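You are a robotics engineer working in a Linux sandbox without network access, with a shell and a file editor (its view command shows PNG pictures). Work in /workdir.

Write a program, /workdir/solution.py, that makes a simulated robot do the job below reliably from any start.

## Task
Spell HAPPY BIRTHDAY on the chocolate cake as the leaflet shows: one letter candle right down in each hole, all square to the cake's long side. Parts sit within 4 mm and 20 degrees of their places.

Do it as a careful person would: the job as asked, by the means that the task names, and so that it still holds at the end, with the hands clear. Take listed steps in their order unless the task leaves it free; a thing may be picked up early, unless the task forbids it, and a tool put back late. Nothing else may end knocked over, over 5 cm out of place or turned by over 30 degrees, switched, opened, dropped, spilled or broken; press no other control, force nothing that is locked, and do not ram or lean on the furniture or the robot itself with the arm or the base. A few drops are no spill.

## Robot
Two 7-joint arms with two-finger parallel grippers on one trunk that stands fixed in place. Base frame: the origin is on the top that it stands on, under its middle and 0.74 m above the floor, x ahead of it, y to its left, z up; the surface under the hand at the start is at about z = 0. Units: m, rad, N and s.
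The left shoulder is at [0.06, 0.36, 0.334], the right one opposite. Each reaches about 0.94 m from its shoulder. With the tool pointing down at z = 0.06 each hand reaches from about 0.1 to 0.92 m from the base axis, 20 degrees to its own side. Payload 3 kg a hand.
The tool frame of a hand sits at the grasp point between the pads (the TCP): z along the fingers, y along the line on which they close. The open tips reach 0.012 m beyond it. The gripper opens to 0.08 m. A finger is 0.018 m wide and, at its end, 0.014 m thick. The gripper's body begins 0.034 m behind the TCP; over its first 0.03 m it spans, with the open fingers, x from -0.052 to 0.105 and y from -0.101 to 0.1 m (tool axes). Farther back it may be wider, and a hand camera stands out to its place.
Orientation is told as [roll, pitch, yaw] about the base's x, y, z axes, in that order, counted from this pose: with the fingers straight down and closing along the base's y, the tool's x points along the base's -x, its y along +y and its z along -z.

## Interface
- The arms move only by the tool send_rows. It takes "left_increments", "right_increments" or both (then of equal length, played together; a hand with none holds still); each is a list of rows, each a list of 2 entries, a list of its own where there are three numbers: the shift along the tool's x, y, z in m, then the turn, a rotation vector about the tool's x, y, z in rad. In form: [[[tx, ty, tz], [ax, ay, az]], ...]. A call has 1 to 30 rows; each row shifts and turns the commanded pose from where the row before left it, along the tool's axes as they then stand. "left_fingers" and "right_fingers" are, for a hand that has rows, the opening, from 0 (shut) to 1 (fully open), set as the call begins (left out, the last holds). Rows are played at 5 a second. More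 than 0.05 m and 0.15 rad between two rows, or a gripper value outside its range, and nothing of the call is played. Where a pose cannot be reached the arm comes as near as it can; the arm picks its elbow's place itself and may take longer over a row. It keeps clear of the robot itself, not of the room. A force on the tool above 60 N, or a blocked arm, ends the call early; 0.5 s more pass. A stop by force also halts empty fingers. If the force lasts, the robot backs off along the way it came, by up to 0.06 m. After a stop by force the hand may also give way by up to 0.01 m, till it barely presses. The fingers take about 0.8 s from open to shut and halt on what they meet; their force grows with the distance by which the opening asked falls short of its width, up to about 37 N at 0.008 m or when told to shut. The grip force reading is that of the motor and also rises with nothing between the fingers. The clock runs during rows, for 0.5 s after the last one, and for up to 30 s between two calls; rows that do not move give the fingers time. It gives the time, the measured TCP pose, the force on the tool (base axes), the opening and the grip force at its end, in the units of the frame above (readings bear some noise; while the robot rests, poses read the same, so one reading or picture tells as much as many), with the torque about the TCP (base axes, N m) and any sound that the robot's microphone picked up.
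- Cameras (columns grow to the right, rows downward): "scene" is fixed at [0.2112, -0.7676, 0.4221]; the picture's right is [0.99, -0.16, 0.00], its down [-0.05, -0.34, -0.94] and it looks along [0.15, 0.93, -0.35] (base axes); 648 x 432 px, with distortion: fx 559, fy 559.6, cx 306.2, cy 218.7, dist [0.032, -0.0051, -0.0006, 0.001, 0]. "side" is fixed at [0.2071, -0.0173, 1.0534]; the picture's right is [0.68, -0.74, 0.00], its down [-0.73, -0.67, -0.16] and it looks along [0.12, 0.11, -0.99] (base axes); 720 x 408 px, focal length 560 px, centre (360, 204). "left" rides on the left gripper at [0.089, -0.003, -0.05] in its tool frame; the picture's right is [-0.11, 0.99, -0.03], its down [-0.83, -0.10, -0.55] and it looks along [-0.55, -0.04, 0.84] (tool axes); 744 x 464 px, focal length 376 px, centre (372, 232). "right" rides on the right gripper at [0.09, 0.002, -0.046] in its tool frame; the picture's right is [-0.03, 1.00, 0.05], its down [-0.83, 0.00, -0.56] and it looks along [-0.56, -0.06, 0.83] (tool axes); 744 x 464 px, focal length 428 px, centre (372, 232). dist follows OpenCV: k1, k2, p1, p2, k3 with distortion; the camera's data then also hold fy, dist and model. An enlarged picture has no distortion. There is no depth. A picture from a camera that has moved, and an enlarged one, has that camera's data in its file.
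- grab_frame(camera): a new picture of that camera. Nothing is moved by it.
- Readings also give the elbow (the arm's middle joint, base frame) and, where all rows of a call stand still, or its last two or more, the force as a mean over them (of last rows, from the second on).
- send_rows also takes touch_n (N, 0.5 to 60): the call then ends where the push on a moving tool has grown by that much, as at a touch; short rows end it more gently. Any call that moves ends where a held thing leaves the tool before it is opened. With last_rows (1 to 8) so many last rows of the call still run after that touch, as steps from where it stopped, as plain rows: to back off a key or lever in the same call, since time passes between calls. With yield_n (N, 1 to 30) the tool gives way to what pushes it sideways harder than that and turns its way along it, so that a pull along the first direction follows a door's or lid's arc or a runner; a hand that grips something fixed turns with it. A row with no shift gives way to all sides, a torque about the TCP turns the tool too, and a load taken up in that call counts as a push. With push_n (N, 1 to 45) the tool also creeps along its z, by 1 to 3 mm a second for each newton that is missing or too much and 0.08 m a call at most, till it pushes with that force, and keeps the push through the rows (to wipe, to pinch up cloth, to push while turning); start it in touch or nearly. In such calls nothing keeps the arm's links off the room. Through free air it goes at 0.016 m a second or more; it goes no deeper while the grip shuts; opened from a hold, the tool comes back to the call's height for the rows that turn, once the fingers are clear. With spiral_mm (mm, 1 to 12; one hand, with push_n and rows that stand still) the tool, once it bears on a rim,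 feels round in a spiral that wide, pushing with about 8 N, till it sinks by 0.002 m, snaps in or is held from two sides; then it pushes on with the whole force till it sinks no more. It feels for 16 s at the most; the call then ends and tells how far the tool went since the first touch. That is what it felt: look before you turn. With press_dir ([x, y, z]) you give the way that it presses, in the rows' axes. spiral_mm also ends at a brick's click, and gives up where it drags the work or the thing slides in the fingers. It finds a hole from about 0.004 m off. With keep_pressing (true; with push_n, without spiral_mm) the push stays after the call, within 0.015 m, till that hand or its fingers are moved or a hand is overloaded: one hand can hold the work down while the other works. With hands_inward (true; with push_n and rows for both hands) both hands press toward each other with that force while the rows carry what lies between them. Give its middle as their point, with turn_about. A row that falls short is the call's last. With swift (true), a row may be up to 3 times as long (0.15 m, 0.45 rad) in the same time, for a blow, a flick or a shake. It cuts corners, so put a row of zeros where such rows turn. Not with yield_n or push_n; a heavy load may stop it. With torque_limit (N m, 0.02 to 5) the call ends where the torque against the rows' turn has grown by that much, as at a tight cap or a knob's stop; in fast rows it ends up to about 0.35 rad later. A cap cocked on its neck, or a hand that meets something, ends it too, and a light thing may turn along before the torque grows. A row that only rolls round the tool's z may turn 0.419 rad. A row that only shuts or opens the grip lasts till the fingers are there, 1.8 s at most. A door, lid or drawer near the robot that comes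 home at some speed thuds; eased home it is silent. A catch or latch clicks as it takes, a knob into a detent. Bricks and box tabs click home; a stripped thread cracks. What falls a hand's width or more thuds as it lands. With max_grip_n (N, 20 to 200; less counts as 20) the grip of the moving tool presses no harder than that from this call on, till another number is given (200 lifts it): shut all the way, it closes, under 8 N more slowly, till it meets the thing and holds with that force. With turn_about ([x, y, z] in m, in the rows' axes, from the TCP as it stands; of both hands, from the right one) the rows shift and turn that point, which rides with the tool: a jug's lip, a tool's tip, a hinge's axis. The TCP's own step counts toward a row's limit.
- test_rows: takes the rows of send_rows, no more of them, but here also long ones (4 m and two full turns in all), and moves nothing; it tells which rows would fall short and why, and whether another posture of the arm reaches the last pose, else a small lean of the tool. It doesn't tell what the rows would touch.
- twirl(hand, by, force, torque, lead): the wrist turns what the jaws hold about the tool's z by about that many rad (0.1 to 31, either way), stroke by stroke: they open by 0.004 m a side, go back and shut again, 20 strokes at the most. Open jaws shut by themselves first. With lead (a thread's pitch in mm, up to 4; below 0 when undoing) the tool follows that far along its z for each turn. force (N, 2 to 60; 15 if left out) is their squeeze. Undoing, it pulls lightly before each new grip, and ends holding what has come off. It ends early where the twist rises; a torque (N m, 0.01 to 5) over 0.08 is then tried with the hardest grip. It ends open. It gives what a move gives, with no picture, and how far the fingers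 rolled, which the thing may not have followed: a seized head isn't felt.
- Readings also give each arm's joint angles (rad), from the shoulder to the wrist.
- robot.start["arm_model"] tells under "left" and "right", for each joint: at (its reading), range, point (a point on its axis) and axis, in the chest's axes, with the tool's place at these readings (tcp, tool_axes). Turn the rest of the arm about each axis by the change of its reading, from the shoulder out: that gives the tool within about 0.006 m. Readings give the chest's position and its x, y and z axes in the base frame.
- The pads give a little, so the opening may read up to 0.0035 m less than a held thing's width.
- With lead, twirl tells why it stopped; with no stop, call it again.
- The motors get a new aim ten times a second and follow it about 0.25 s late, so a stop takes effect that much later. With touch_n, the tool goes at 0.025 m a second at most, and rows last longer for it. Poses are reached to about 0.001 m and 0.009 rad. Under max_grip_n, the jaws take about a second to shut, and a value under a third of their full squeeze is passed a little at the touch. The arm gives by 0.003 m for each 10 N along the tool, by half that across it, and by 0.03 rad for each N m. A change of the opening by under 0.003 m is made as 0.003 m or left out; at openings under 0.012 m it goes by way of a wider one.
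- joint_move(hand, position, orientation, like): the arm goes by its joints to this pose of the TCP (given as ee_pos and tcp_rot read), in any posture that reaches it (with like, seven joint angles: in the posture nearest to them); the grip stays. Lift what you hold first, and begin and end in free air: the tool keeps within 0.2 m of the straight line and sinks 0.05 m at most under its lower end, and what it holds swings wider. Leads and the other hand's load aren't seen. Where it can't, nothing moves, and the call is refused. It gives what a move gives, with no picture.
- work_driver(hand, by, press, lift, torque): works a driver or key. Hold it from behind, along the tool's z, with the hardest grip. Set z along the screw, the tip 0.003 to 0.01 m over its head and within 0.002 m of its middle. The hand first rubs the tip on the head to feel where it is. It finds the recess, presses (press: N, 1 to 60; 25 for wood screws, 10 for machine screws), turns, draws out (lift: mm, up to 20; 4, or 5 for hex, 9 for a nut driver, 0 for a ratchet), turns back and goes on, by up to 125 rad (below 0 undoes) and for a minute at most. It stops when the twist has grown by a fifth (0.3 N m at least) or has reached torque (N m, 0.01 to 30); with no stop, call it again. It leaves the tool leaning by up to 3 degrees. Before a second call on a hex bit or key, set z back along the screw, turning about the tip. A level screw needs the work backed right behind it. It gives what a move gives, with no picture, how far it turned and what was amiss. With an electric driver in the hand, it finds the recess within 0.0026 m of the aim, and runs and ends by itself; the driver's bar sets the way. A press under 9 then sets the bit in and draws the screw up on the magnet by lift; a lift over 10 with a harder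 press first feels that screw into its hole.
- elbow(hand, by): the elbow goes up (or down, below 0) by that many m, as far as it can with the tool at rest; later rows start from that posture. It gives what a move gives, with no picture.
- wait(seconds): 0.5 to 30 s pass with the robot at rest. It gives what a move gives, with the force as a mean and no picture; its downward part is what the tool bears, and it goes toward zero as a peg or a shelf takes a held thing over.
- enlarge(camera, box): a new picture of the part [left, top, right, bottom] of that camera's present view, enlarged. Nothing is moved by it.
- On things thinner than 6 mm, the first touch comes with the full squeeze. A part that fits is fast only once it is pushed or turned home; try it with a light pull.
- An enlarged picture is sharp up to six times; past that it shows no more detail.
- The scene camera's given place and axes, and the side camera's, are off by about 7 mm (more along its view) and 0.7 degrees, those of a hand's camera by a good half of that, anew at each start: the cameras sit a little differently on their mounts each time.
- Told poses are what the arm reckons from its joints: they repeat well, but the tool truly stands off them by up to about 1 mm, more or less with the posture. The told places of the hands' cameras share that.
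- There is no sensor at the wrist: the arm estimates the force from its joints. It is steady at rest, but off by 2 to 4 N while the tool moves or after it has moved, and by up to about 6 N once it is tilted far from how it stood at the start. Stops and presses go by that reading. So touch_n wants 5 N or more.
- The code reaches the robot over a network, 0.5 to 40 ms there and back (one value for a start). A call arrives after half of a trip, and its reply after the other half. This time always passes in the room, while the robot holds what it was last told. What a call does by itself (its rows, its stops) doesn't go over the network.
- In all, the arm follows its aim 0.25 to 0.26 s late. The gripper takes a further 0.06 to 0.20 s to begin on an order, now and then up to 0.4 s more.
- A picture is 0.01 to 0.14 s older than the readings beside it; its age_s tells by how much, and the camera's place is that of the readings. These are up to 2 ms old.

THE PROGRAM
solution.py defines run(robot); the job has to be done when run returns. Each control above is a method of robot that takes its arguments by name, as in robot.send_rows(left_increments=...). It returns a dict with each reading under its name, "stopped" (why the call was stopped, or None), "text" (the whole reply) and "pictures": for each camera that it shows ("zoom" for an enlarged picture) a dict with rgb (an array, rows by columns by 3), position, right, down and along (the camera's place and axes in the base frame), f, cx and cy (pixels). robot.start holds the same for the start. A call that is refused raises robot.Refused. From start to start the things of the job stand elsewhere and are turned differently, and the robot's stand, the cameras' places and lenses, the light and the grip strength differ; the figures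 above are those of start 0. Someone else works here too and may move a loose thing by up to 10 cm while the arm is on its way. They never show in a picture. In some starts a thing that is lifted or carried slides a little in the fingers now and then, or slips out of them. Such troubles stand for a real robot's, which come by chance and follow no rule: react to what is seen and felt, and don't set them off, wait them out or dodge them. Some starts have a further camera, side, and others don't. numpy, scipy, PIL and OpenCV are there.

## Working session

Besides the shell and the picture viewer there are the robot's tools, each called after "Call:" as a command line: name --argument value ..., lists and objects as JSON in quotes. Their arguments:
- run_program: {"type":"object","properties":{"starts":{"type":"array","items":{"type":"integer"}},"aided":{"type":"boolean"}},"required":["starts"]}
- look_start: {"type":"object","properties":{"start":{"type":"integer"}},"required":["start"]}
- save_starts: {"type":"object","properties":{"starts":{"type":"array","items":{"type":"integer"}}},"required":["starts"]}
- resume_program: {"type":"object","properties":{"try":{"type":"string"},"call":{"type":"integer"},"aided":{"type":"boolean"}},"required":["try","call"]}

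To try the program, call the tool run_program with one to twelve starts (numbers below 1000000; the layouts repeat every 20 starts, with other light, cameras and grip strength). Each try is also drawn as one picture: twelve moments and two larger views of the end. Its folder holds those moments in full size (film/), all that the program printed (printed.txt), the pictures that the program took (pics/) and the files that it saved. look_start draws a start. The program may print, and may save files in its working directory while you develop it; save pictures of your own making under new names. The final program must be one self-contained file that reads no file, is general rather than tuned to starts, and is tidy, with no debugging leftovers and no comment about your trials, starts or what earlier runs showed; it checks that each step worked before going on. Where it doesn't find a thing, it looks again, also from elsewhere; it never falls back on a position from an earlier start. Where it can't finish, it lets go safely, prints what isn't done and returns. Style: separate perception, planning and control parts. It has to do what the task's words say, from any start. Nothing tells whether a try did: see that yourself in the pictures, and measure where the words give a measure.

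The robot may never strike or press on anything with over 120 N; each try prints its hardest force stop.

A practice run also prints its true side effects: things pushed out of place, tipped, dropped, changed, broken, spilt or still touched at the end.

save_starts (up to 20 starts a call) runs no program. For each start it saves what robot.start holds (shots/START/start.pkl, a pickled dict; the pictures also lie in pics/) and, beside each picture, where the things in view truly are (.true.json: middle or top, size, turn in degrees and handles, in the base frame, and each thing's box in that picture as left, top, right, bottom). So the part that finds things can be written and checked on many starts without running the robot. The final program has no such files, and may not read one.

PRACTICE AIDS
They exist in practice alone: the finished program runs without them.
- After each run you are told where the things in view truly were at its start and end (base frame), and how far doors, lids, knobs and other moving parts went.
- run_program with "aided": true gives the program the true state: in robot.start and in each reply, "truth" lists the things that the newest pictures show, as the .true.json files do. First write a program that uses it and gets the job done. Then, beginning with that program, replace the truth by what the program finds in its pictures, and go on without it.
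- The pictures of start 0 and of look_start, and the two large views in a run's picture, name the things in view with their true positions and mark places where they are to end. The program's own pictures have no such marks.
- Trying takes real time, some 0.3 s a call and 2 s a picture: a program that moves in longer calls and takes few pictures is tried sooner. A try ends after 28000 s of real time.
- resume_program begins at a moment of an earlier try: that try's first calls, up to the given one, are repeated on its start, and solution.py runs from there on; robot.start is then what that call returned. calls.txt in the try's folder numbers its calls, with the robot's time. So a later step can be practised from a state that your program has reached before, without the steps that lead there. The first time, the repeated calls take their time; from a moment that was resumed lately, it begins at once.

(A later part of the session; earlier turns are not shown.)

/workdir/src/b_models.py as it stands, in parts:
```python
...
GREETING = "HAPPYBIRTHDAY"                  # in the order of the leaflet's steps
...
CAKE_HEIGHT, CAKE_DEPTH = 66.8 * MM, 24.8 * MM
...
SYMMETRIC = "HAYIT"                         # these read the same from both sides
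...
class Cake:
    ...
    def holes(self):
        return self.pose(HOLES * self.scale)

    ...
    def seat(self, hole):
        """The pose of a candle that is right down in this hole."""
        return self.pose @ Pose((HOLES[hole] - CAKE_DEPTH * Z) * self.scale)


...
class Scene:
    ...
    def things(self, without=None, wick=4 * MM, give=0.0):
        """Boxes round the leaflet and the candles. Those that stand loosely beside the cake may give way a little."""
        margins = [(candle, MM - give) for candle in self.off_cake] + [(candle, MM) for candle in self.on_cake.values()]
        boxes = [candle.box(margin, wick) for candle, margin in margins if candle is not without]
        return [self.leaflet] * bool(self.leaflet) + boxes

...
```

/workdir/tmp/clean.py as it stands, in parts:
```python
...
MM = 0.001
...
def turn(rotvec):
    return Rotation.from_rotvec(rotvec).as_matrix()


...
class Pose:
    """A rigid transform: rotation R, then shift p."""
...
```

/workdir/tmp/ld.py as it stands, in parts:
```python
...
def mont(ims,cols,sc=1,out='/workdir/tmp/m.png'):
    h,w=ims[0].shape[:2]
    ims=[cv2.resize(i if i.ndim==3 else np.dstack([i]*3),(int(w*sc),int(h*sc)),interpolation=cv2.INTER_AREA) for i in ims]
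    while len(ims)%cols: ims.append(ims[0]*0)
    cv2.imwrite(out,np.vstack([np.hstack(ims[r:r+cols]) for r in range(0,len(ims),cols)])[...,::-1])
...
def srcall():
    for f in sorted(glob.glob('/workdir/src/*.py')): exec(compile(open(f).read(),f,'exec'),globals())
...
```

Call:
run_program --starts '[5009,17222,23364,31447,48508,52690,66713,70835,81956,99079]'

```text
start 5009: the program ran to its end; ended at 931 s after 589 calls; force stops 0; side effects: none; picture: runs/037_start5009/film.png
truly, at the start (base frame, m): chocolate sheet cake middle [0.32, -0.093, 0.036], turned -93.0 degrees; letter h candle middle [0.328, -0.444, 0.037], turned -102.0 degrees; letter a candle middle [0.397, 0.122, 0.037], turned -95.0 degrees; letter p candle middle [0.249, -0.433, 0.037], turned -106.0 degrees; letter p candle middle [0.321, 0.132, 0.037], turned -106.0 degrees; letter y candle middle [0.414, 0.245, 0.037], turned -109.0 degrees; letter b candle middle [0.242, 0.141, 0.037], turned -109.0 degrees; letter i candle middle [0.319, -0.504, 0.037], turned -95.0 degrees; letter r candle middle [0.177, -0.363, 0.037], turned -99.0 degrees; letter t candle middle [0.405, 0.185, 0.037], turned -102.0 degrees; letter h candle middle [0.336, 0.254, 0.037], turned -99.0 degrees; letter d candle middle [0.332, -0.378, 0.037], turned -84.0 degrees; letter a candle middle [0.253, -0.371, 0.037], turned -88.0 degrees; letter y candle middle [0.329, 0.192, 0.037], turned -88.0 degrees; birthday greeting leaflet middle [0.555, -0.181, 0.131], turned -100.0 degrees; small candle stand middle [0.248, -0.435, 0.012], turned -96.0 degrees
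truly, at the end (base frame, m): chocolate sheet cake middle [0.32, -0.093, 0.036], turned -93.0 degrees; letter h candle middle [0.286, -0.106, 0.075], turned -93.0 degrees; letter a candle middle [0.282, -0.169, 0.075], turned -93.0 degrees; letter p candle middle [0.352, -0.125, 0.075], turned -93.0 degrees; letter p candle middle [0.353, -0.094, 0.075], turned -95.0 degrees; letter y candle middle [0.349, -0.158, 0.075], turned -93.0 degrees; letter b candle middle [0.292, 0.02, 0.075], turned -92.0 degrees; letter i candle middle [0.29, -0.013, 0.075], turned -93.0 degrees; letter r candle middle [0.289, -0.043, 0.075], turned -93.0 degrees; letter t candle middle [0.287, -0.075, 0.075], turned -93.0 degrees; letter h candle middle [0.357, -0.031, 0.075], turned -93.0 degrees; letter d candle middle [0.284, -0.138, 0.075], turned -93.0 degrees; letter a candle middle [0.356, -0.063, 0.075], turned -93.0 degrees; letter y candle middle [0.28, -0.202, 0.075], turned -93.0 degrees
Setback: the right arm can't get down to the H
HAPPY BIRTHDAY stands on the cake.

start 17222: the program ran to its end; ended at 923 s after 574 calls; force stops 0; side effects: none; picture: runs/037_start17222/film.png
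truly, at the start (base frame, m): chocolate sheet cake middle [0.286, -0.051, 0.036], turned -98.0 degrees; letter h candle middle [0.341, -0.342, 0.036], turned -97.0 degrees; letter a candle middle [0.372, 0.276, 0.036], turned -86.0 degrees; letter p candle middle [0.267, -0.338, 0.036], turned -101.0 degrees; letter p candle middle [0.299, 0.274, 0.036], turned -97.0 degrees; letter y candle middle [0.37, 0.394, 0.036], turned -100.0 degrees; letter b candle middle [0.223, 0.27, 0.036], turned -83.0 degrees; letter i candle middle [0.34, -0.4, 0.036], turned -90.0 degrees; letter r candle middle [0.192, -0.278, 0.036], turned -94.0 degrees; letter t candle middle [0.37, 0.337, 0.036], turned -93.0 degrees; letter h candle middle [0.292, 0.391, 0.036], turned -90.0 degrees; letter d candle middle [0.342, -0.279, 0.036], turned -79.0 degrees; letter a candle middle [0.266, -0.279, 0.036], turned -83.0 degrees; letter y candle middle [0.297, 0.331, 0.036], turned -79.0 degrees; birthday greeting leaflet middle [0.553, -0.029, 0.132], turned -96.0 degrees; large candle stand middle [0.296, 0.332, 0.012], turned -88.0 degrees
truly, at the end (base frame, m): chocolate sheet cake middle [0.286, -0.051, 0.036], turned -98.0 degrees; letter h candle middle [0.326, 0.003, 0.072], turned -100.0 degrees; letter a candle middle [0.323, -0.025, 0.072], turned -99.0 degrees; letter p candle middle [0.313, -0.085, 0.072], turned -99.0 degrees; letter p candle middle [0.317, -0.055, 0.072], turned -98.0 degrees; letter y candle middle [0.309, -0.116, 0.072], turned -98.0 degrees; letter b candle middle [0.269, 0.059, 0.072], turned -98.0 degrees; letter i candle middle [0.264, 0.027, 0.072], turned -98.0 degrees; letter r candle middle [0.261, -0.001, 0.072], turned -99.0 degrees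; letter t candle middle [0.257, -0.032, 0.072], turned -98.0 degrees; letter h candle middle [0.253, -0.061, 0.072], turned -99.0 degrees; letter d candle middle [0.247, -0.091, 0.072], turned -97.0 degrees; letter a candle middle [0.244, -0.121, 0.072], turned -98.0 degrees; letter y candle middle [0.24, -0.151, 0.072], turned -99.0 degrees
Setback: the right arm can't get down to the I
HAPPY BIRTHDAY stands on the cake.

start 23364: the program ran to its end; ended at 797 s after 510 calls; force stops 0; side effects: none; picture: runs/037_start23364/film.png
truly, at the start (base frame, m): chocolate sheet cake middle [0.384, -0.062, 0.032], turned 101.0 degrees; letter h candle middle [0.44, -0.345, 0.033], turned -76.0 degrees; letter a candle middle [0.44, 0.266, 0.033], turned -78.0 degrees; letter p candle middle [0.371, -0.368, 0.033], turned -71.0 degrees; letter p candle middle [0.368, 0.254, 0.033], turned -89.0 degrees; letter y candle middle [0.421, 0.383, 0.033], turned -92.0 degrees; letter b candle middle [0.293, 0.24, 0.033], turned -75.0 degrees; letter i candle middle [0.46, -0.399, 0.033], turned -69.0 degrees; letter r candle middle [0.279, -0.338, 0.033], turned -75.0 degrees; letter t candle middle [0.429, 0.326, 0.033], turned -85.0 degrees; letter h candle middle [0.345, 0.369, 0.033], turned -82.0 degrees; letter d candle middle [0.419, -0.286, 0.033], turned -58.0 degrees; letter a candle middle [0.35, -0.312, 0.033], turned -41.0 degrees; letter y candle middle [0.358, 0.311, 0.033], turned -71.0 degrees; birthday greeting leaflet middle [0.626, -0.073, 0.128], turned -88.0 degrees; small candle stand middle [0.371, -0.369, 0.008], turned -70.0 degrees
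truly, at the end (base frame, m): chocolate sheet cake middle [0.384, -0.062, 0.032], turned 101.0 degrees; letter h candle middle [0.363, -0.126, 0.069], turned 101.0 degrees; letter a candle middle [0.4, 0.019, 0.069], turned 101.0 degrees; letter p candle middle [0.352, -0.069, 0.069], turned 101.0 degrees; letter p candle middle [0.346, -0.039, 0.069], turned 101.0 degrees; letter y candle middle [0.34, -0.008, 0.069], turned 101.0 degrees; letter b candle middle [0.435, -0.16, 0.069], turned 101.0 degrees; letter i candle middle [0.429, -0.13, 0.069], turned 100.0 degrees; letter r candle middle [0.424, -0.101, 0.069], turned 101.0 degrees; letter t candle middle [0.418, -0.071, 0.069], turned 101.0 degrees; letter h candle middle [0.413, -0.04, 0.069], turned 100.0 degrees; letter d candle middle [0.407, -0.012, 0.069], turned 101.0 degrees; letter a candle middle [0.358, -0.098, 0.069], turned 101.0 degrees; letter y candle middle [0.396, 0.048, 0.069], turned 101.0 degrees
HAPPY BIRTHDAY stands on the cake.

start 31447: the program ran to its end; ended at 792 s after 515 calls; force stops 0; side effects: none; picture: runs/037_start31447/film.png
truly, at the start (base frame, m): chocolate sheet cake middle [0.306, 0.039, 0.03], turned -1.0 degrees; letter h candle middle [0.492, -0.313, 0.031], turned -99.0 degrees; letter a candle middle [0.409, 0.362, 0.031], turned -79.0 degrees; letter p candle middle [0.417, -0.306, 0.031], turned -100.0 degrees; letter p candle middle [0.332, 0.35, 0.031], turned -90.0 degrees; letter y candle middle [0.388, 0.482, 0.031], turned -93.0 degrees; letter b candle middle [0.255, 0.337, 0.031], turned -76.0 degrees; letter i candle middle [0.489, -0.375, 0.031], turned -92.0 degrees; letter r candle middle [0.343, -0.239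, 0.031], turned -96.0 degrees; letter t candle middle [0.399, 0.423, 0.031], turned -86.0 degrees; letter h candle middle [0.311, 0.47, 0.031], turned -83.0 degrees; letter d candle middle [0.497, -0.249, 0.031], turned -82.0 degrees; letter a candle middle [0.421, -0.244, 0.031], turned -85.0 degrees; letter y candle middle [0.322, 0.408, 0.031], turned -72.0 degrees; birthday greeting leaflet middle [0.62, 0.113, 0.125], turned -84.0 degrees; small candle stand middle [0.416, -0.307, 0.006], turned -93.0 degrees
truly, at the end (base frame, m): chocolate sheet cake middle [0.306, 0.039, 0.03], turned -1.0 degrees; letter h candle middle [0.246, 0.074, 0.068], turned -1.0 degrees; letter a candle middle [0.384, 0.004, 0.068], turned -1.0 degrees; letter p candle middle [0.306, 0.072, 0.068], turned -1.0 degrees; letter p candle middle [0.337, 0.072, 0.068], turned -1.0 degrees; letter y candle middle [0.37, 0.071, 0.068], turned -1.0 degrees; letter b candle middle [0.197, 0.008, 0.068], turned 0.0 degrees; letter i candle middle [0.229, 0.007, 0.068], turned 0.0 degrees; letter r candle middle [0.258, 0.007, 0.068], turned -2.0 degrees; letter t candle middle [0.291, 0.006, 0.068], turned -1.0 degrees; letter h candle middle [0.322, 0.006, 0.068], turned -1.0 degrees; letter d candle middle [0.352, 0.005, 0.068], turned 0.0 degrees; letter a candle middle [0.275, 0.073, 0.068], turned -1.0 degrees; letter y candle middle [0.414, 0.005, 0.068], turned -1.0 degrees
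HAPPY BIRTHDAY stands on the cake.

start 48508: the program ran to its end; ended at 821 s after 526 calls; force stops 0; side effects: none; picture: runs/037_start48508/film.png
truly, at the start (base frame, m): chocolate sheet cake middle [0.347, -0.054, 0.026], turned -82.0 degrees; letter h candle middle [0.346, -0.375, 0.026], turned -107.0 degrees; letter a candle middle [0.408, 0.219, 0.026], turned -108.0 degrees; letter p candle middle [0.278, -0.36, 0.026], turned -111.0 degrees; letter p candle middle [0.341, 0.243, 0.026], turned -119.0 degrees; letter y candle middle [0.446, 0.325, 0.026], turned -122.0 degrees; letter b candle middle [0.273, 0.268, 0.026], turned -105.0 degrees; letter i candle middle [0.338, -0.431, 0.026], turned -106.0 degrees; letter r candle middle [0.217, -0.29, 0.026], turned -104.0 degrees; letter t candle middle [0.361, 0.295, 0.026], turned 80.0 degrees; letter h candle middle [0.379, 0.349, 0.026], turned -112.0 degrees; letter d candle middle [0.358, -0.317, 0.026], turned -89.0 degrees; letter a candle middle [0.286, -0.303, 0.026], turned -93.0 degrees; letter y candle middle [0.428, 0.273, 0.026], turned 64.0 degrees; birthday greeting leaflet middle [0.604, -0.021, 0.123], turned -92.0 degrees; small candle stand middle [0.277, -0.361, 0.003], turned -101.0 degrees
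truly, at the end (base frame, m): chocolate sheet cake middle [0.347, -0.054, 0.026], turned -82.0 degrees; letter h candle middle [0.319, -0.074, 0.061], turned -82.0 degrees; letter a candle middle [0.374, -0.02, 0.061], turned -82.0 degrees; letter p candle middle [0.383, -0.077, 0.061], turned -82.0 degrees; letter p candle middle [0.377, -0.049, 0.061], turned -82.0 degrees; letter y candle middle [0.386, -0.107, 0.061], turned -81.0 degrees; letter b candle middle [0.302, 0.042, 0.061], turned -81.0 degrees; letter i candle middle [0.306, 0.012, 0.061], turned -81.0 degrees; letter r candle middle [0.311, -0.015, 0.061], turned -81.0 degrees; letter t candle middle [0.315, -0.045, 0.061], turned 99.0 degrees; letter h candle middle [0.37, 0.007, 0.061], turned -82.0 degrees; letter d candle middle [0.323, -0.1, 0.061], turned -81.0 degrees; letter a candle middle [0.329, -0.13, 0.061], turned -83.0 degrees; letter y candle middle [0.332, -0.159, 0.061], turned 98.0 degrees
HAPPY BIRTHDAY stands on the cake.

start 52690: the program ran to its end; ended at 806 s after 527 calls; force stops 0; side effects: none; picture: runs/037_start52690/film.png
truly, at the start (base frame, m): chocolate sheet cake middle [0.289, -0.072, 0.031], turned 159.0 degrees; letter h candle middle [0.45, -0.327, 0.032], turned -98.0 degrees; letter a candle middle [0.35, 0.21, 0.032], turned -120.0 degrees; letter p candle middle [0.374, -0.323, 0.032], turned -102.0 degrees; letter p candle middle [0.276, 0.225, 0.032], turned -110.0 degrees; letter y candle middle [0.373, 0.327, 0.032], turned -113.0 degrees; letter b candle middle [0.201, 0.239, 0.032], turned -96.0 degrees; letter i candle middle [0.447, -0.386, 0.032], turned -96.0 degrees; letter r candle middle [0.299, -0.26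, 0.032], turned -95.0 degrees; letter t candle middle [0.361, 0.27, 0.032], turned -106.0 degrees; letter h candle middle [0.299, 0.341, 0.032], turned -103.0 degrees; letter d candle middle [0.45, -0.264, 0.032], turned -80.0 degrees; letter a candle middle [0.374, -0.262, 0.032], turned -84.0 degrees; letter y candle middle [0.288, 0.282, 0.032], turned -92.0 degrees; birthday greeting leaflet middle [0.585, -0.073, 0.127], turned -85.0 degrees; small candle stand middle [0.373, -0.324, 0.007], turned -92.0 degrees
truly, at the end (base frame, m): chocolate sheet cake middle [0.289, -0.072, 0.031], turned 159.0 degrees; letter h candle middle [0.333, -0.123, 0.068], turned 159.0 degrees; letter a candle middle [0.304, -0.113, 0.068], turned 159.0 degrees; letter p candle middle [0.249, -0.092, 0.068], turned 159.0 degrees; letter p candle middle [0.278, -0.103, 0.068], turned 159.0 degrees; letter y candle middle [0.22, -0.08, 0.068], turned 159.0 degrees; letter b candle middle [0.4, -0.081, 0.068], turned 160.0 degrees; letter i candle middle [0.37, -0.07, 0.068], turned 159.0 degrees; letter r candle middle [0.344, -0.059, 0.068], turned 159.0 degrees; letter t candle middle [0.314, -0.047, 0.068], turned 159.0 degrees; letter h candle middle [0.286, -0.036, 0.068], turned 158.0 degrees; letter d candle middle [0.259, -0.026, 0.068], turned 160.0 degrees; letter a candle middle [0.229, -0.014, 0.068], turned 159.0 degrees; letter y candle middle [0.201, -0.004, 0.068], turned 159.0 degrees
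HAPPY BIRTHDAY stands on the cake.

start 66713: the program ran to its end; ended at 766 s after 493 calls; force stops 0; side effects: none; picture: runs/037_start66713/film.png
truly, at the start (base frame, m): chocolate sheet cake middle [0.291, 0.062, 0.027], turned -53.0 degrees; letter h candle middle [0.427, -0.245, 0.027], turned -59.0 degrees; letter a candle middle [0.407, 0.329, 0.027], turned -92.0 degrees; letter p candle middle [0.368, -0.286, 0.027], turned -63.0 degrees; letter p candle middle [0.335, 0.334, 0.027], turned -103.0 degrees; letter y candle middle [0.416, 0.443, 0.027], turned -106.0 degrees; letter b candle middle [0.261, 0.339, 0.027], turned -94.0 degrees; letter i candle middle [0.461, -0.29, 0.027], turned -54.0 degrees; letter r candle middle [0.274, -0.284, 0.027], turned -56.0 degrees; letter t candle middle [0.41, 0.387, 0.027], turned -99.0 degrees; letter h candle middle [0.341, 0.448, 0.027], turned -96.0 degrees; letter d candle middle [0.391, -0.196, 0.027], turned -41.0 degrees; letter a candle middle [0.334, -0.239, 0.027], turned -45.0 degrees; letter y candle middle [0.34, 0.39, 0.027], turned -85.0 degrees; birthday greeting leaflet middle [0.591, 0.117, 0.124], turned -95.0 degrees; large candle stand middle [0.338, 0.391, 0.004], turned -94.0 degrees
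truly, at the end (base frame, m): chocolate sheet cake middle [0.291, 0.062, 0.027], turned -53.0 degrees; letter h candle middle [0.28, 0.126, 0.062], turned -53.0 degrees; letter a candle middle [0.297, 0.104, 0.062], turned -52.0 degrees; letter p candle middle [0.315, 0.081, 0.062], turned -52.0 degrees; letter p candle middle [0.334, 0.058, 0.062], turned -53.0 degrees; letter y candle middle [0.352, 0.033, 0.062], turned -53.0 degrees; letter b candle middle [0.204, 0.125, 0.062], turned -53.0 degrees; letter i candle middle [0.223, 0.101, 0.062], turned -53.0 degrees; letter r candle middle [0.239, 0.078, 0.062], turned -53.0 degrees; letter t candle middle [0.256, 0.055, 0.062], turned -53.0 degrees; letter h candle middle [0.275, 0.031, 0.062], turned -53.0 degrees; letter d candle middle [0.293, 0.009, 0.062], turned -53.0 degrees; letter a candle middle [0.311, -0.016, 0.062], turned -53.0 degrees; letter y candle middle [0.329, -0.039, 0.062], turned -53.0 degrees
HAPPY BIRTHDAY stands on the cake.

start 70835: the program ran to its end; ended at 791 s after 518 calls; force stops 0; side effects: none; picture: runs/037_start70835/film.png
truly, at the start (base frame, m): chocolate sheet cake middle [0.342, -0.021, 0.033], turned -81.0 degrees; letter h candle middle [0.399, -0.292, 0.033], turned -82.0 degrees; letter a candle middle [0.371, 0.239, 0.033], turned -114.0 degrees; letter p candle middle [0.321, -0.308, 0.033], turned -86.0 degrees; letter p candle middle [0.301, 0.272, 0.033], turned -124.0 degrees; letter y candle middle [0.426, 0.349, 0.033], turned -127.0 degrees; letter b candle middle [0.23, 0.306, 0.033], turned -110.0 degrees; letter i candle middle [0.411, -0.352, 0.033], turned -75.0 degrees; letter r candle middle [0.23, -0.266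, 0.033], turned -79.0 degrees; letter t candle middle [0.398, 0.296, 0.033], turned -121.0 degrees; letter h candle middle [0.355, 0.383, 0.033], turned -117.0 degrees; letter d candle middle [0.382, -0.229, 0.033], turned -64.0 degrees; letter a candle middle [0.305, -0.248, 0.033], turned -68.0 degrees; letter y candle middle [0.328, 0.326, 0.033], turned -106.0 degrees; birthday greeting leaflet middle [0.591, -0.016, 0.127], turned -89.0 degrees; small candle stand middle [0.321, -0.31, 0.008], turned -76.0 degrees
truly, at the end (base frame, m): chocolate sheet cake middle [0.342, -0.021, 0.033], turned -81.0 degrees; letter h candle middle [0.366, 0.046, 0.071], turned -81.0 degrees; letter a candle middle [0.321, -0.104, 0.071], turned -81.0 degrees; letter p candle middle [0.375, -0.014, 0.071], turned -82.0 degrees; letter p candle middle [0.381, -0.045, 0.071], turned -81.0 degrees; letter y candle middle [0.385, -0.078, 0.071], turned -81.0 degrees; letter b candle middle [0.292, 0.084, 0.071], turned -82.0 degrees; letter i candle middle [0.297, 0.051, 0.071], turned -81.0 degrees; letter r candle middle [0.301, 0.022, 0.071], turned -81.0 degrees; letter t candle middle [0.307, -0.009, 0.071], turned -82.0 degrees; letter h candle middle [0.311, -0.042, 0.071], turned -82.0 degrees; letter d candle middle [0.316, -0.072, 0.071], turned -82.0 degrees; letter a candle middle [0.371, 0.015, 0.071], turned -81.0 degrees; letter y candle middle [0.326, -0.135, 0.071], turned -81.0 degrees
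HAPPY BIRTHDAY stands on the cake.

start 81956: the program ran to its end; ended at 791 s after 519 calls; force stops 0; side effects: none; picture: runs/037_start81956/film.png
truly, at the start (base frame, m): chocolate sheet cake middle [0.369, -0.053, 0.029], turned -110.0 degrees; letter h candle middle [0.439, -0.373, 0.03], turned -88.0 degrees; letter a candle middle [0.435, 0.205, 0.03], turned -90.0 degrees; letter p candle middle [0.369, -0.38, 0.03], turned -92.0 degrees; letter p candle middle [0.364, 0.208, 0.03], turned -101.0 degrees; letter y candle middle [0.442, 0.32, 0.03], turned -104.0 degrees; letter b candle middle [0.29, 0.211, 0.03], turned -84.0 degrees; letter i candle middle [0.447, -0.429, 0.03], turned -81.0 degrees; letter r candle middle [0.287, -0.333, 0.03], turned -85.0 degrees; letter t candle middle [0.437, 0.264, 0.03], turned -97.0 degrees; letter h candle middle [0.366, 0.323, 0.03], turned -94.0 degrees; letter d candle middle [0.431, -0.312, 0.03], turned -70.0 degrees; letter a candle middle [0.36, -0.322, 0.03], turned -60.0 degrees; letter y candle middle [0.366, 0.264, 0.03], turned -83.0 degrees; birthday greeting leaflet middle [0.621, -0.1, 0.126], turned -92.0 degrees; small candle stand middle [0.368, -0.382, 0.006], turned -82.0 degrees
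truly, at the end (base frame, m): chocolate sheet cake middle [0.369, -0.053, 0.029], turned -110.0 degrees; letter h candle middle [0.418, -0.008, 0.065], turned -109.0 degrees; letter a candle middle [0.408, -0.037, 0.065], turned -110.0 degrees; letter p candle middle [0.388, -0.09, 0.065], turned -109.0 degrees; letter p candle middle [0.399, -0.063, 0.065], turned -110.0 degrees; letter y candle middle [0.305, -0.138, 0.065], turned -110.0 degrees; letter b candle middle [0.375, 0.055, 0.065], turned -109.0 degrees; letter i candle middle [0.365, 0.028, 0.065], turned -110.0 degrees; letter r candle middle [0.355, 0.0, 0.065], turned -109.0 degrees; letter t candle middle [0.345, -0.027, 0.065], turned -110.0 degrees; letter h candle middle [0.334, -0.056, 0.065], turned -109.0 degrees; letter d candle middle [0.325, -0.083, 0.065], turned -109.0 degrees; letter a candle middle [0.315, -0.111, 0.065], turned -110.0 degrees; letter y candle middle [0.378, -0.118, 0.065], turned -109.0 degrees
Setback: the right arm fell short: stopped in row 8 (right hand): the force on the tool changed by as much as was asked; the commanded pose now lies on the row's line, as far along as the tool got
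HAPPY BIRTHDAY stands on the cake.

start 99079: the program ran to its end; ended at 817 s after 513 calls; force stops 0; side effects: none; picture: runs/037_start99079/film.png
truly, at the start (base frame, m): chocolate sheet cake middle [0.333, -0.083, 0.03], turned -135.0 degrees; letter h candle middle [0.46, -0.417, 0.031], turned -94.0 degrees; letter a candle middle [0.377, 0.177, 0.031], turned -114.0 degrees; letter p candle middle [0.392, -0.417, 0.031], turned -98.0 degrees; letter p candle middle [0.315, 0.208, 0.031], turned -125.0 degrees; letter y candle middle [0.425, 0.277, 0.031], turned -123.0 degrees; letter b candle middle [0.252, 0.239, 0.031], turned -111.0 degrees; letter i candle middle [0.461, -0.473, 0.031], turned -79.0 degrees; letter r candle middle [0.32, -0.363, 0.031], turned -91.0 degrees; letter t candle middle [0.402, 0.227, 0.031], turned -121.0 degrees; letter h candle middle [0.363, 0.307, 0.031], turned -118.0 degrees; letter d candle middle [0.458, -0.359, 0.031], turned -76.0 degrees; letter a candle middle [0.388, -0.361, 0.031], turned -80.0 degrees; letter y candle middle [0.338, 0.256, 0.031], turned -122.0 degrees; birthday greeting leaflet middle [0.606, 0.003, 0.129], turned -84.0 degrees; small candle stand middle [0.391, -0.418, 0.008], turned -88.0 degrees
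truly, at the end (base frame, m): chocolate sheet cake middle [0.333, -0.083, 0.03], turned -135.0 degrees; letter h candle middle [0.394, -0.064, 0.064], turned -134.0 degrees; letter a candle middle [0.373, -0.085, 0.064], turned -135.0 degrees; letter p candle middle [0.335, -0.124, 0.064], turned -133.0 degrees; letter p candle middle [0.354, -0.104, 0.064], turned -134.0 degrees; letter y candle middle [0.315, -0.144, 0.064], turned -135.0 degrees; letter b candle middle [0.382, 0.007, 0.064], turned -135.0 degrees; letter i candle middle [0.362, -0.013, 0.064], turned -135.0 degrees; letter r candle middle [0.342, -0.033, 0.064], turned -135.0 degrees; letter t candle middle [0.322, -0.052, 0.064], turned -135.0 degrees; letter h candle middle [0.302, -0.071, 0.064], turned -135.0 degrees; letter d candle middle [0.283, -0.092, 0.064], turned -135.0 degrees; letter a candle middle [0.262, -0.112, 0.064], turned -135.0 degrees; letter y candle middle [0.243, -0.132, 0.064], turned -135.0 degrees
HAPPY BIRTHDAY stands on the cake.
```

```bash
cd /workdir && cat src/*.py | cmp - solution.py && echo "solution.py is the clean build"; ls runs/037_start5009; ls runs/037_start5009/film | tail -8; grep -n "force on the tool changed" runs/037_start81956/calls.txt | cut -c1-250; grep -il "thud" runs/037_*/calls.txt runs/037_*/printed.txt; head -c 600 runs/037_start81956/calls.txt
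```

```text
solution.py is the clean build
calls.txt
film
film.png
pics
printed.txt
solution.py
04_159s.png
05_209s.png
06_305s.png
07_384s.png
08_529s.png
09_658s.png
10_859s.png
11_931s.png
1 1.8 s send_rows
2 1.8 s test_rows
3 3.1 s send_rows
4 5.1 s send_rows
5 5.1 s test_rows
6 7.2 s send_rows
7 8.9 s joint_move
8 10.6 s joint_move
9 10.7 s grab_frame
10 12.0 s joint_move
11 12.1 s grab_frame
12 13.6 s joint_move
13 13.6 s grab_frame
14 15.9 s joint_move
15 17.3 s joint_move
16 17.3 s grab_frame
17 18.7 s joint_move
18 18.8 s grab_frame
19 20.2 s joint_move
20 20.2 s grab_frame
21 33.2 s joint_move
22 35.5 s joint_move
23 37.8 s joint_move
24 37.9 s grab_frame
25 39.8 s joint_move
26 39.9 s grab_frame
27 41.9 s joint_move
28 43.8 s joint_move
29 43.9 s grab_frame
30 45.7 s joi
```

View /workdir/runs/037_start5009/film.png

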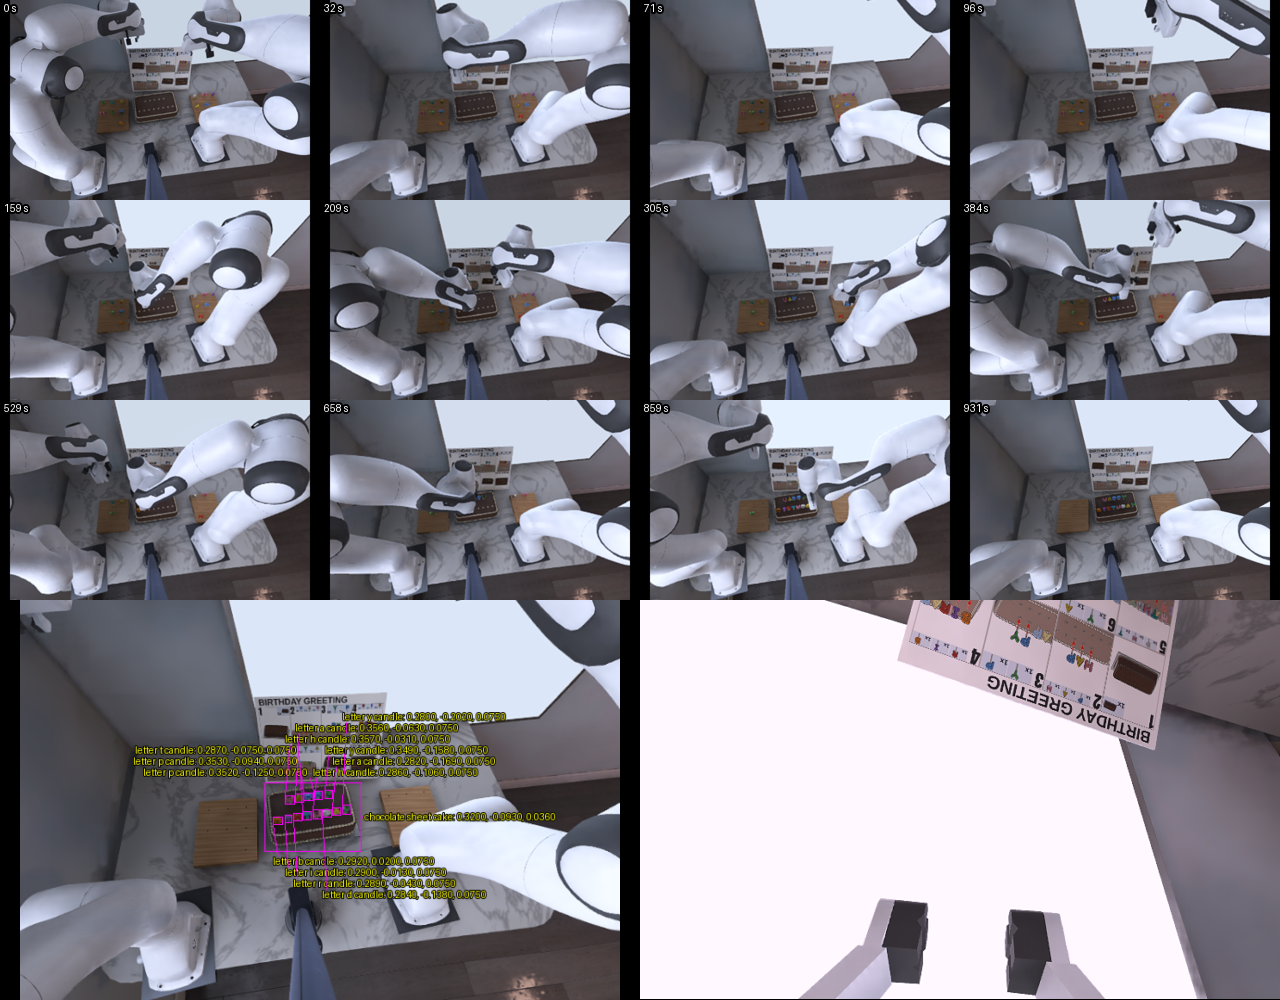

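View /workdir/runs/037_start81956/film.png

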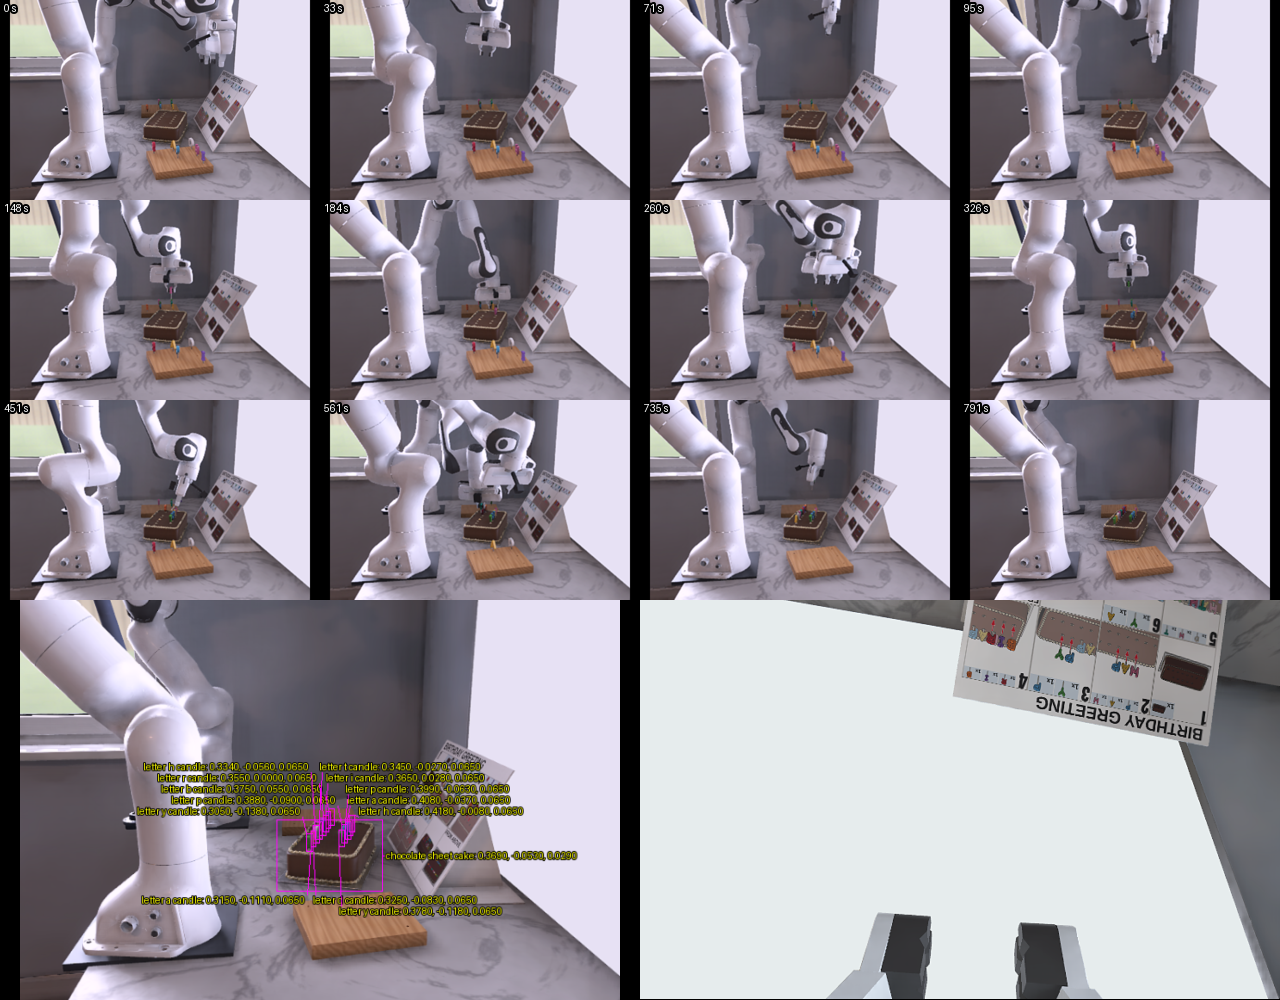

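```bash
cd /workdir && cat > tmp/meas.py <<'E'
exec(open('/workdir/tmp/ld.py').read()); srcall()
R={5009:("320 -93 36 -93",75,"286 -106 -93;282 -169 -93;352 -125 -93;353 -94 -95;349 -158 -93;292 20 -92;290 -13 -93;289 -43 -93;287 -75 -93;357 -31 -93;284 -138 -93;356 -63 -93;280 -202 -93"),
17222:("286 -51 36 -98",72,"326 3 -100;323 -25 -99;313 -85 -99;317 -55 -98;309 -116 -98;269 59 -98;264 27 -98;261 -1 -99;257 -32 -98;253 -61 -99;247 -91 -97;244 -121 -98;240 -151 -99"),
23364:("384 -62 32 101",69,"363 -126 101;400 19 101;352 -69 101;346 -39 101;340 -8 101;435 -160 101;429 -130 100;424 -101 101;418 -71 101;413 -40 100;407 -12 101;358 -98 101;396 48 101"),
31447:("306 39 30 -1",68,"246 74 -1;384 4 -1;306 72 -1;337 72 -1;370 71 -1;197 8 0;229 7 0;258 7 -2;291 6 -1;322 6 -1;352 5 0;275 73 -1;414 5 -1"),
48508:("347 -54 26 -82",61,"319 -74 -82;374 -20 -82;383 -77 -82;377 -49 -82;386 -107 -81;302 42 -81;306 12 -81;311 -15 -81;315 -45 99;370 7 -82;323 -100 -81;329 -130 -83;332 -159 98"),
52690:("289 -72 31 159",68,"333 -123 159;304 -113 159;249 -92 159;278 -103 159;220 -80 159;400 -81 160;370 -70 159;344 -59 159;314 -47 159;286 -36 158;259 -26 160;229 -14 159;201 -4 159"),
66713:("291 62 27 -53",62,"280 126 -53;297 104 -52;315 81 -52;334 58 -53;352 33 -53;204 125 -53;223 101 -53;239 78 -53;256 55 -53;275 31 -53;293 9 -53;311 -16 -53;329 -39 -53"),
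70835:("342 -21 33 -81",71,"366 46 -81;321 -104 -81;375 -14 -82;381 -45 -81;385 -78 -81;292 84 -82;297 51 -81;301 22 -81;307 -9 -82;311 -42 -82;316 -72 -82;371 15 -81;326 -135 -81"),
81956:("369 -53 29 -110",65,"418 -8 -109;408 -37 -110;388 -90 -109;399 -63 -110;305 -138 -110;375 55 -109;365 28 -110;355 0 -109;345 -27 -110;334 -56 -109;325 -83 -109;315 -111 -110;378 -118 -109"),
99079:("333 -83 30 -135",64,"394 -64 -134;373 -85 -135;335 -124 -133;354 -104 -134;315 -144 -135;382 7 -135;362 -13 -135;342 -33 -135;322 -52 -135;302 -71 -135;283 -92 -135;262 -112 -135;243 -132 -135")}
ims=[]
for k,(c,z,L) in R.items():
    cx,cy,cz,yaw=map(float,c.split()); P=np.array([l.split() for l in L.split(';')],float)
    t=[t for t in things(k%20) if 'cake' in t['name']][0]; s=t['size'][0]/0.2962
    cake=Cake(Pose([cx*MM,cy*MM,t['foot_top_z'][0]+CAKE_HEIGHT*s],turn(Z*np.radians(yaw))),s)
    d=np.linalg.norm(P[:,None,:2]-cake.holes[:,:2]*1000,axis=2); order=d.argmin(0)
    ang=[abs((a-yaw+m/2)%m-m/2) for a,m in zip(P[:,2],[180 if l in SYMMETRIC else 360 for l in GREETING])]
    print(k,''.join(GREETING[i] for i in order),'worst offset %.1f mm, worst turn %.0f deg, above hole bottom %.1f mm'%(d.min(0).max(),max(ang),z-(cake.seat(0).p[2]+0.031*s)*1000))
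    f=sorted(glob.glob(f'runs/037_start{k}/pics/*.png'),key=lambda p:int(p.split('/')[-1].split('_')[0]))[-2]
    ims.append(cv2.resize(cv2.imread(f)[::-1,::-1,::-1],(744,464)))
mont(ims,4,0.53)
E
python tmp/meas.py
```

```text
5009 HAPPYBIRTHDAY worst offset 1.5 mm, worst turn 2 deg, above hole bottom 0.6 mm
17222 HAPPYBIRTHDAY worst offset 1.3 mm, worst turn 2 deg, above hole bottom -0.2 mm
23364 HAPPYBIRTHDAY worst offset 1.6 mm, worst turn 1 deg, above hole bottom 0.8 mm
31447 HAPPYBIRTHDAY worst offset 1.6 mm, worst turn 1 deg, above hole bottom 0.6 mm
48508 HAPPYBIRTHDAY worst offset 2.4 mm, worst turn 1 deg, above hole bottom 0.0 mm
52690 HAPPYBIRTHDAY worst offset 1.7 mm, worst turn 1 deg, above hole bottom 0.3 mm
66713 HAPPYBIRTHDAY worst offset 1.7 mm, worst turn 1 deg, above hole bottom -0.2 mm
70835 HAPPYBIRTHDAY worst offset 2.0 mm, worst turn 1 deg, above hole bottom 0.6 mm
81956 HAPPYBIRTHDAY worst offset 1.6 mm, worst turn 1 deg, above hole bottom -0.2 mm
99079 HAPPYBIRTHDAY worst offset 1.1 mm, worst turn 2 deg, above hole bottom 0.2 mm
```

View /workdir/tmp/m.png

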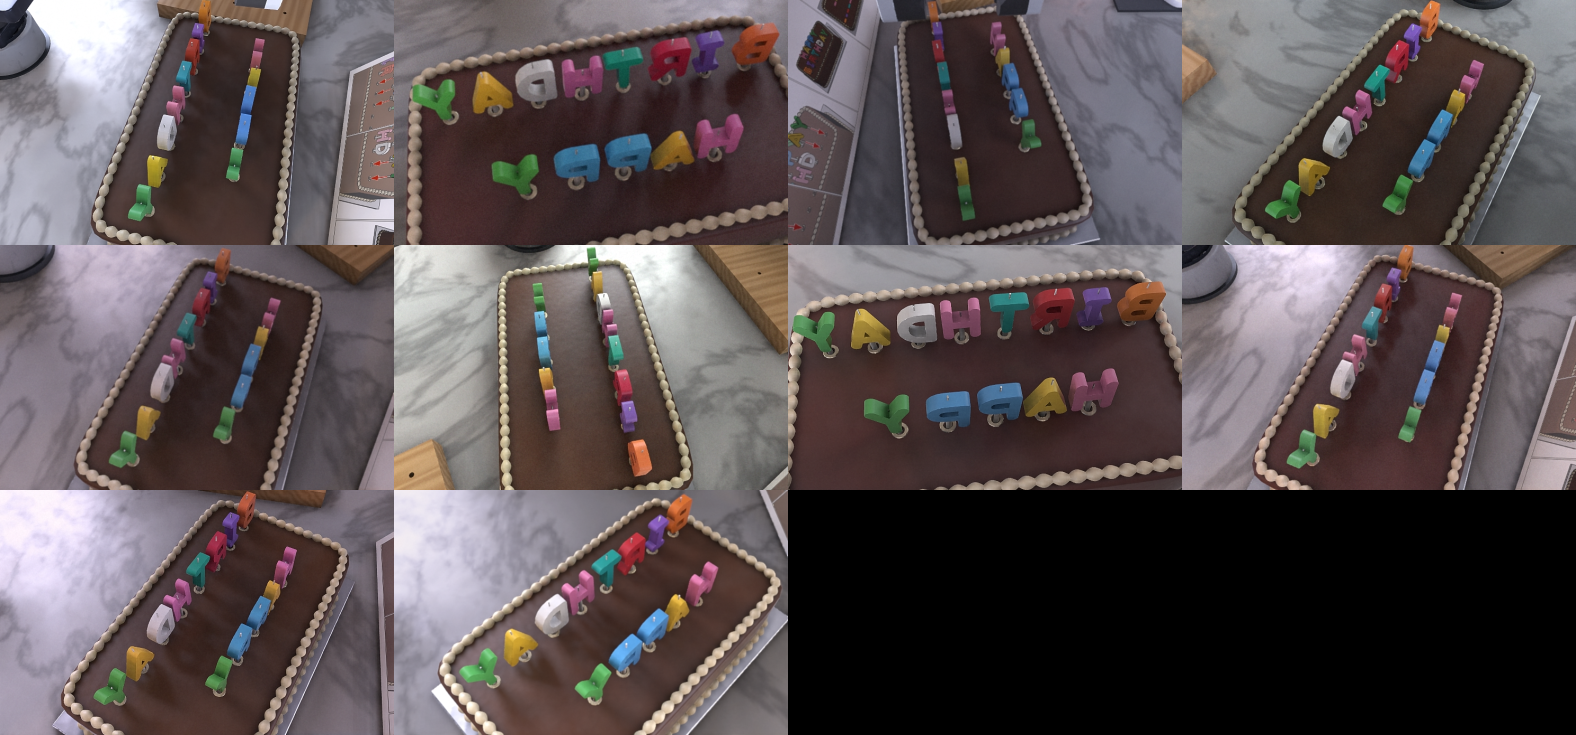

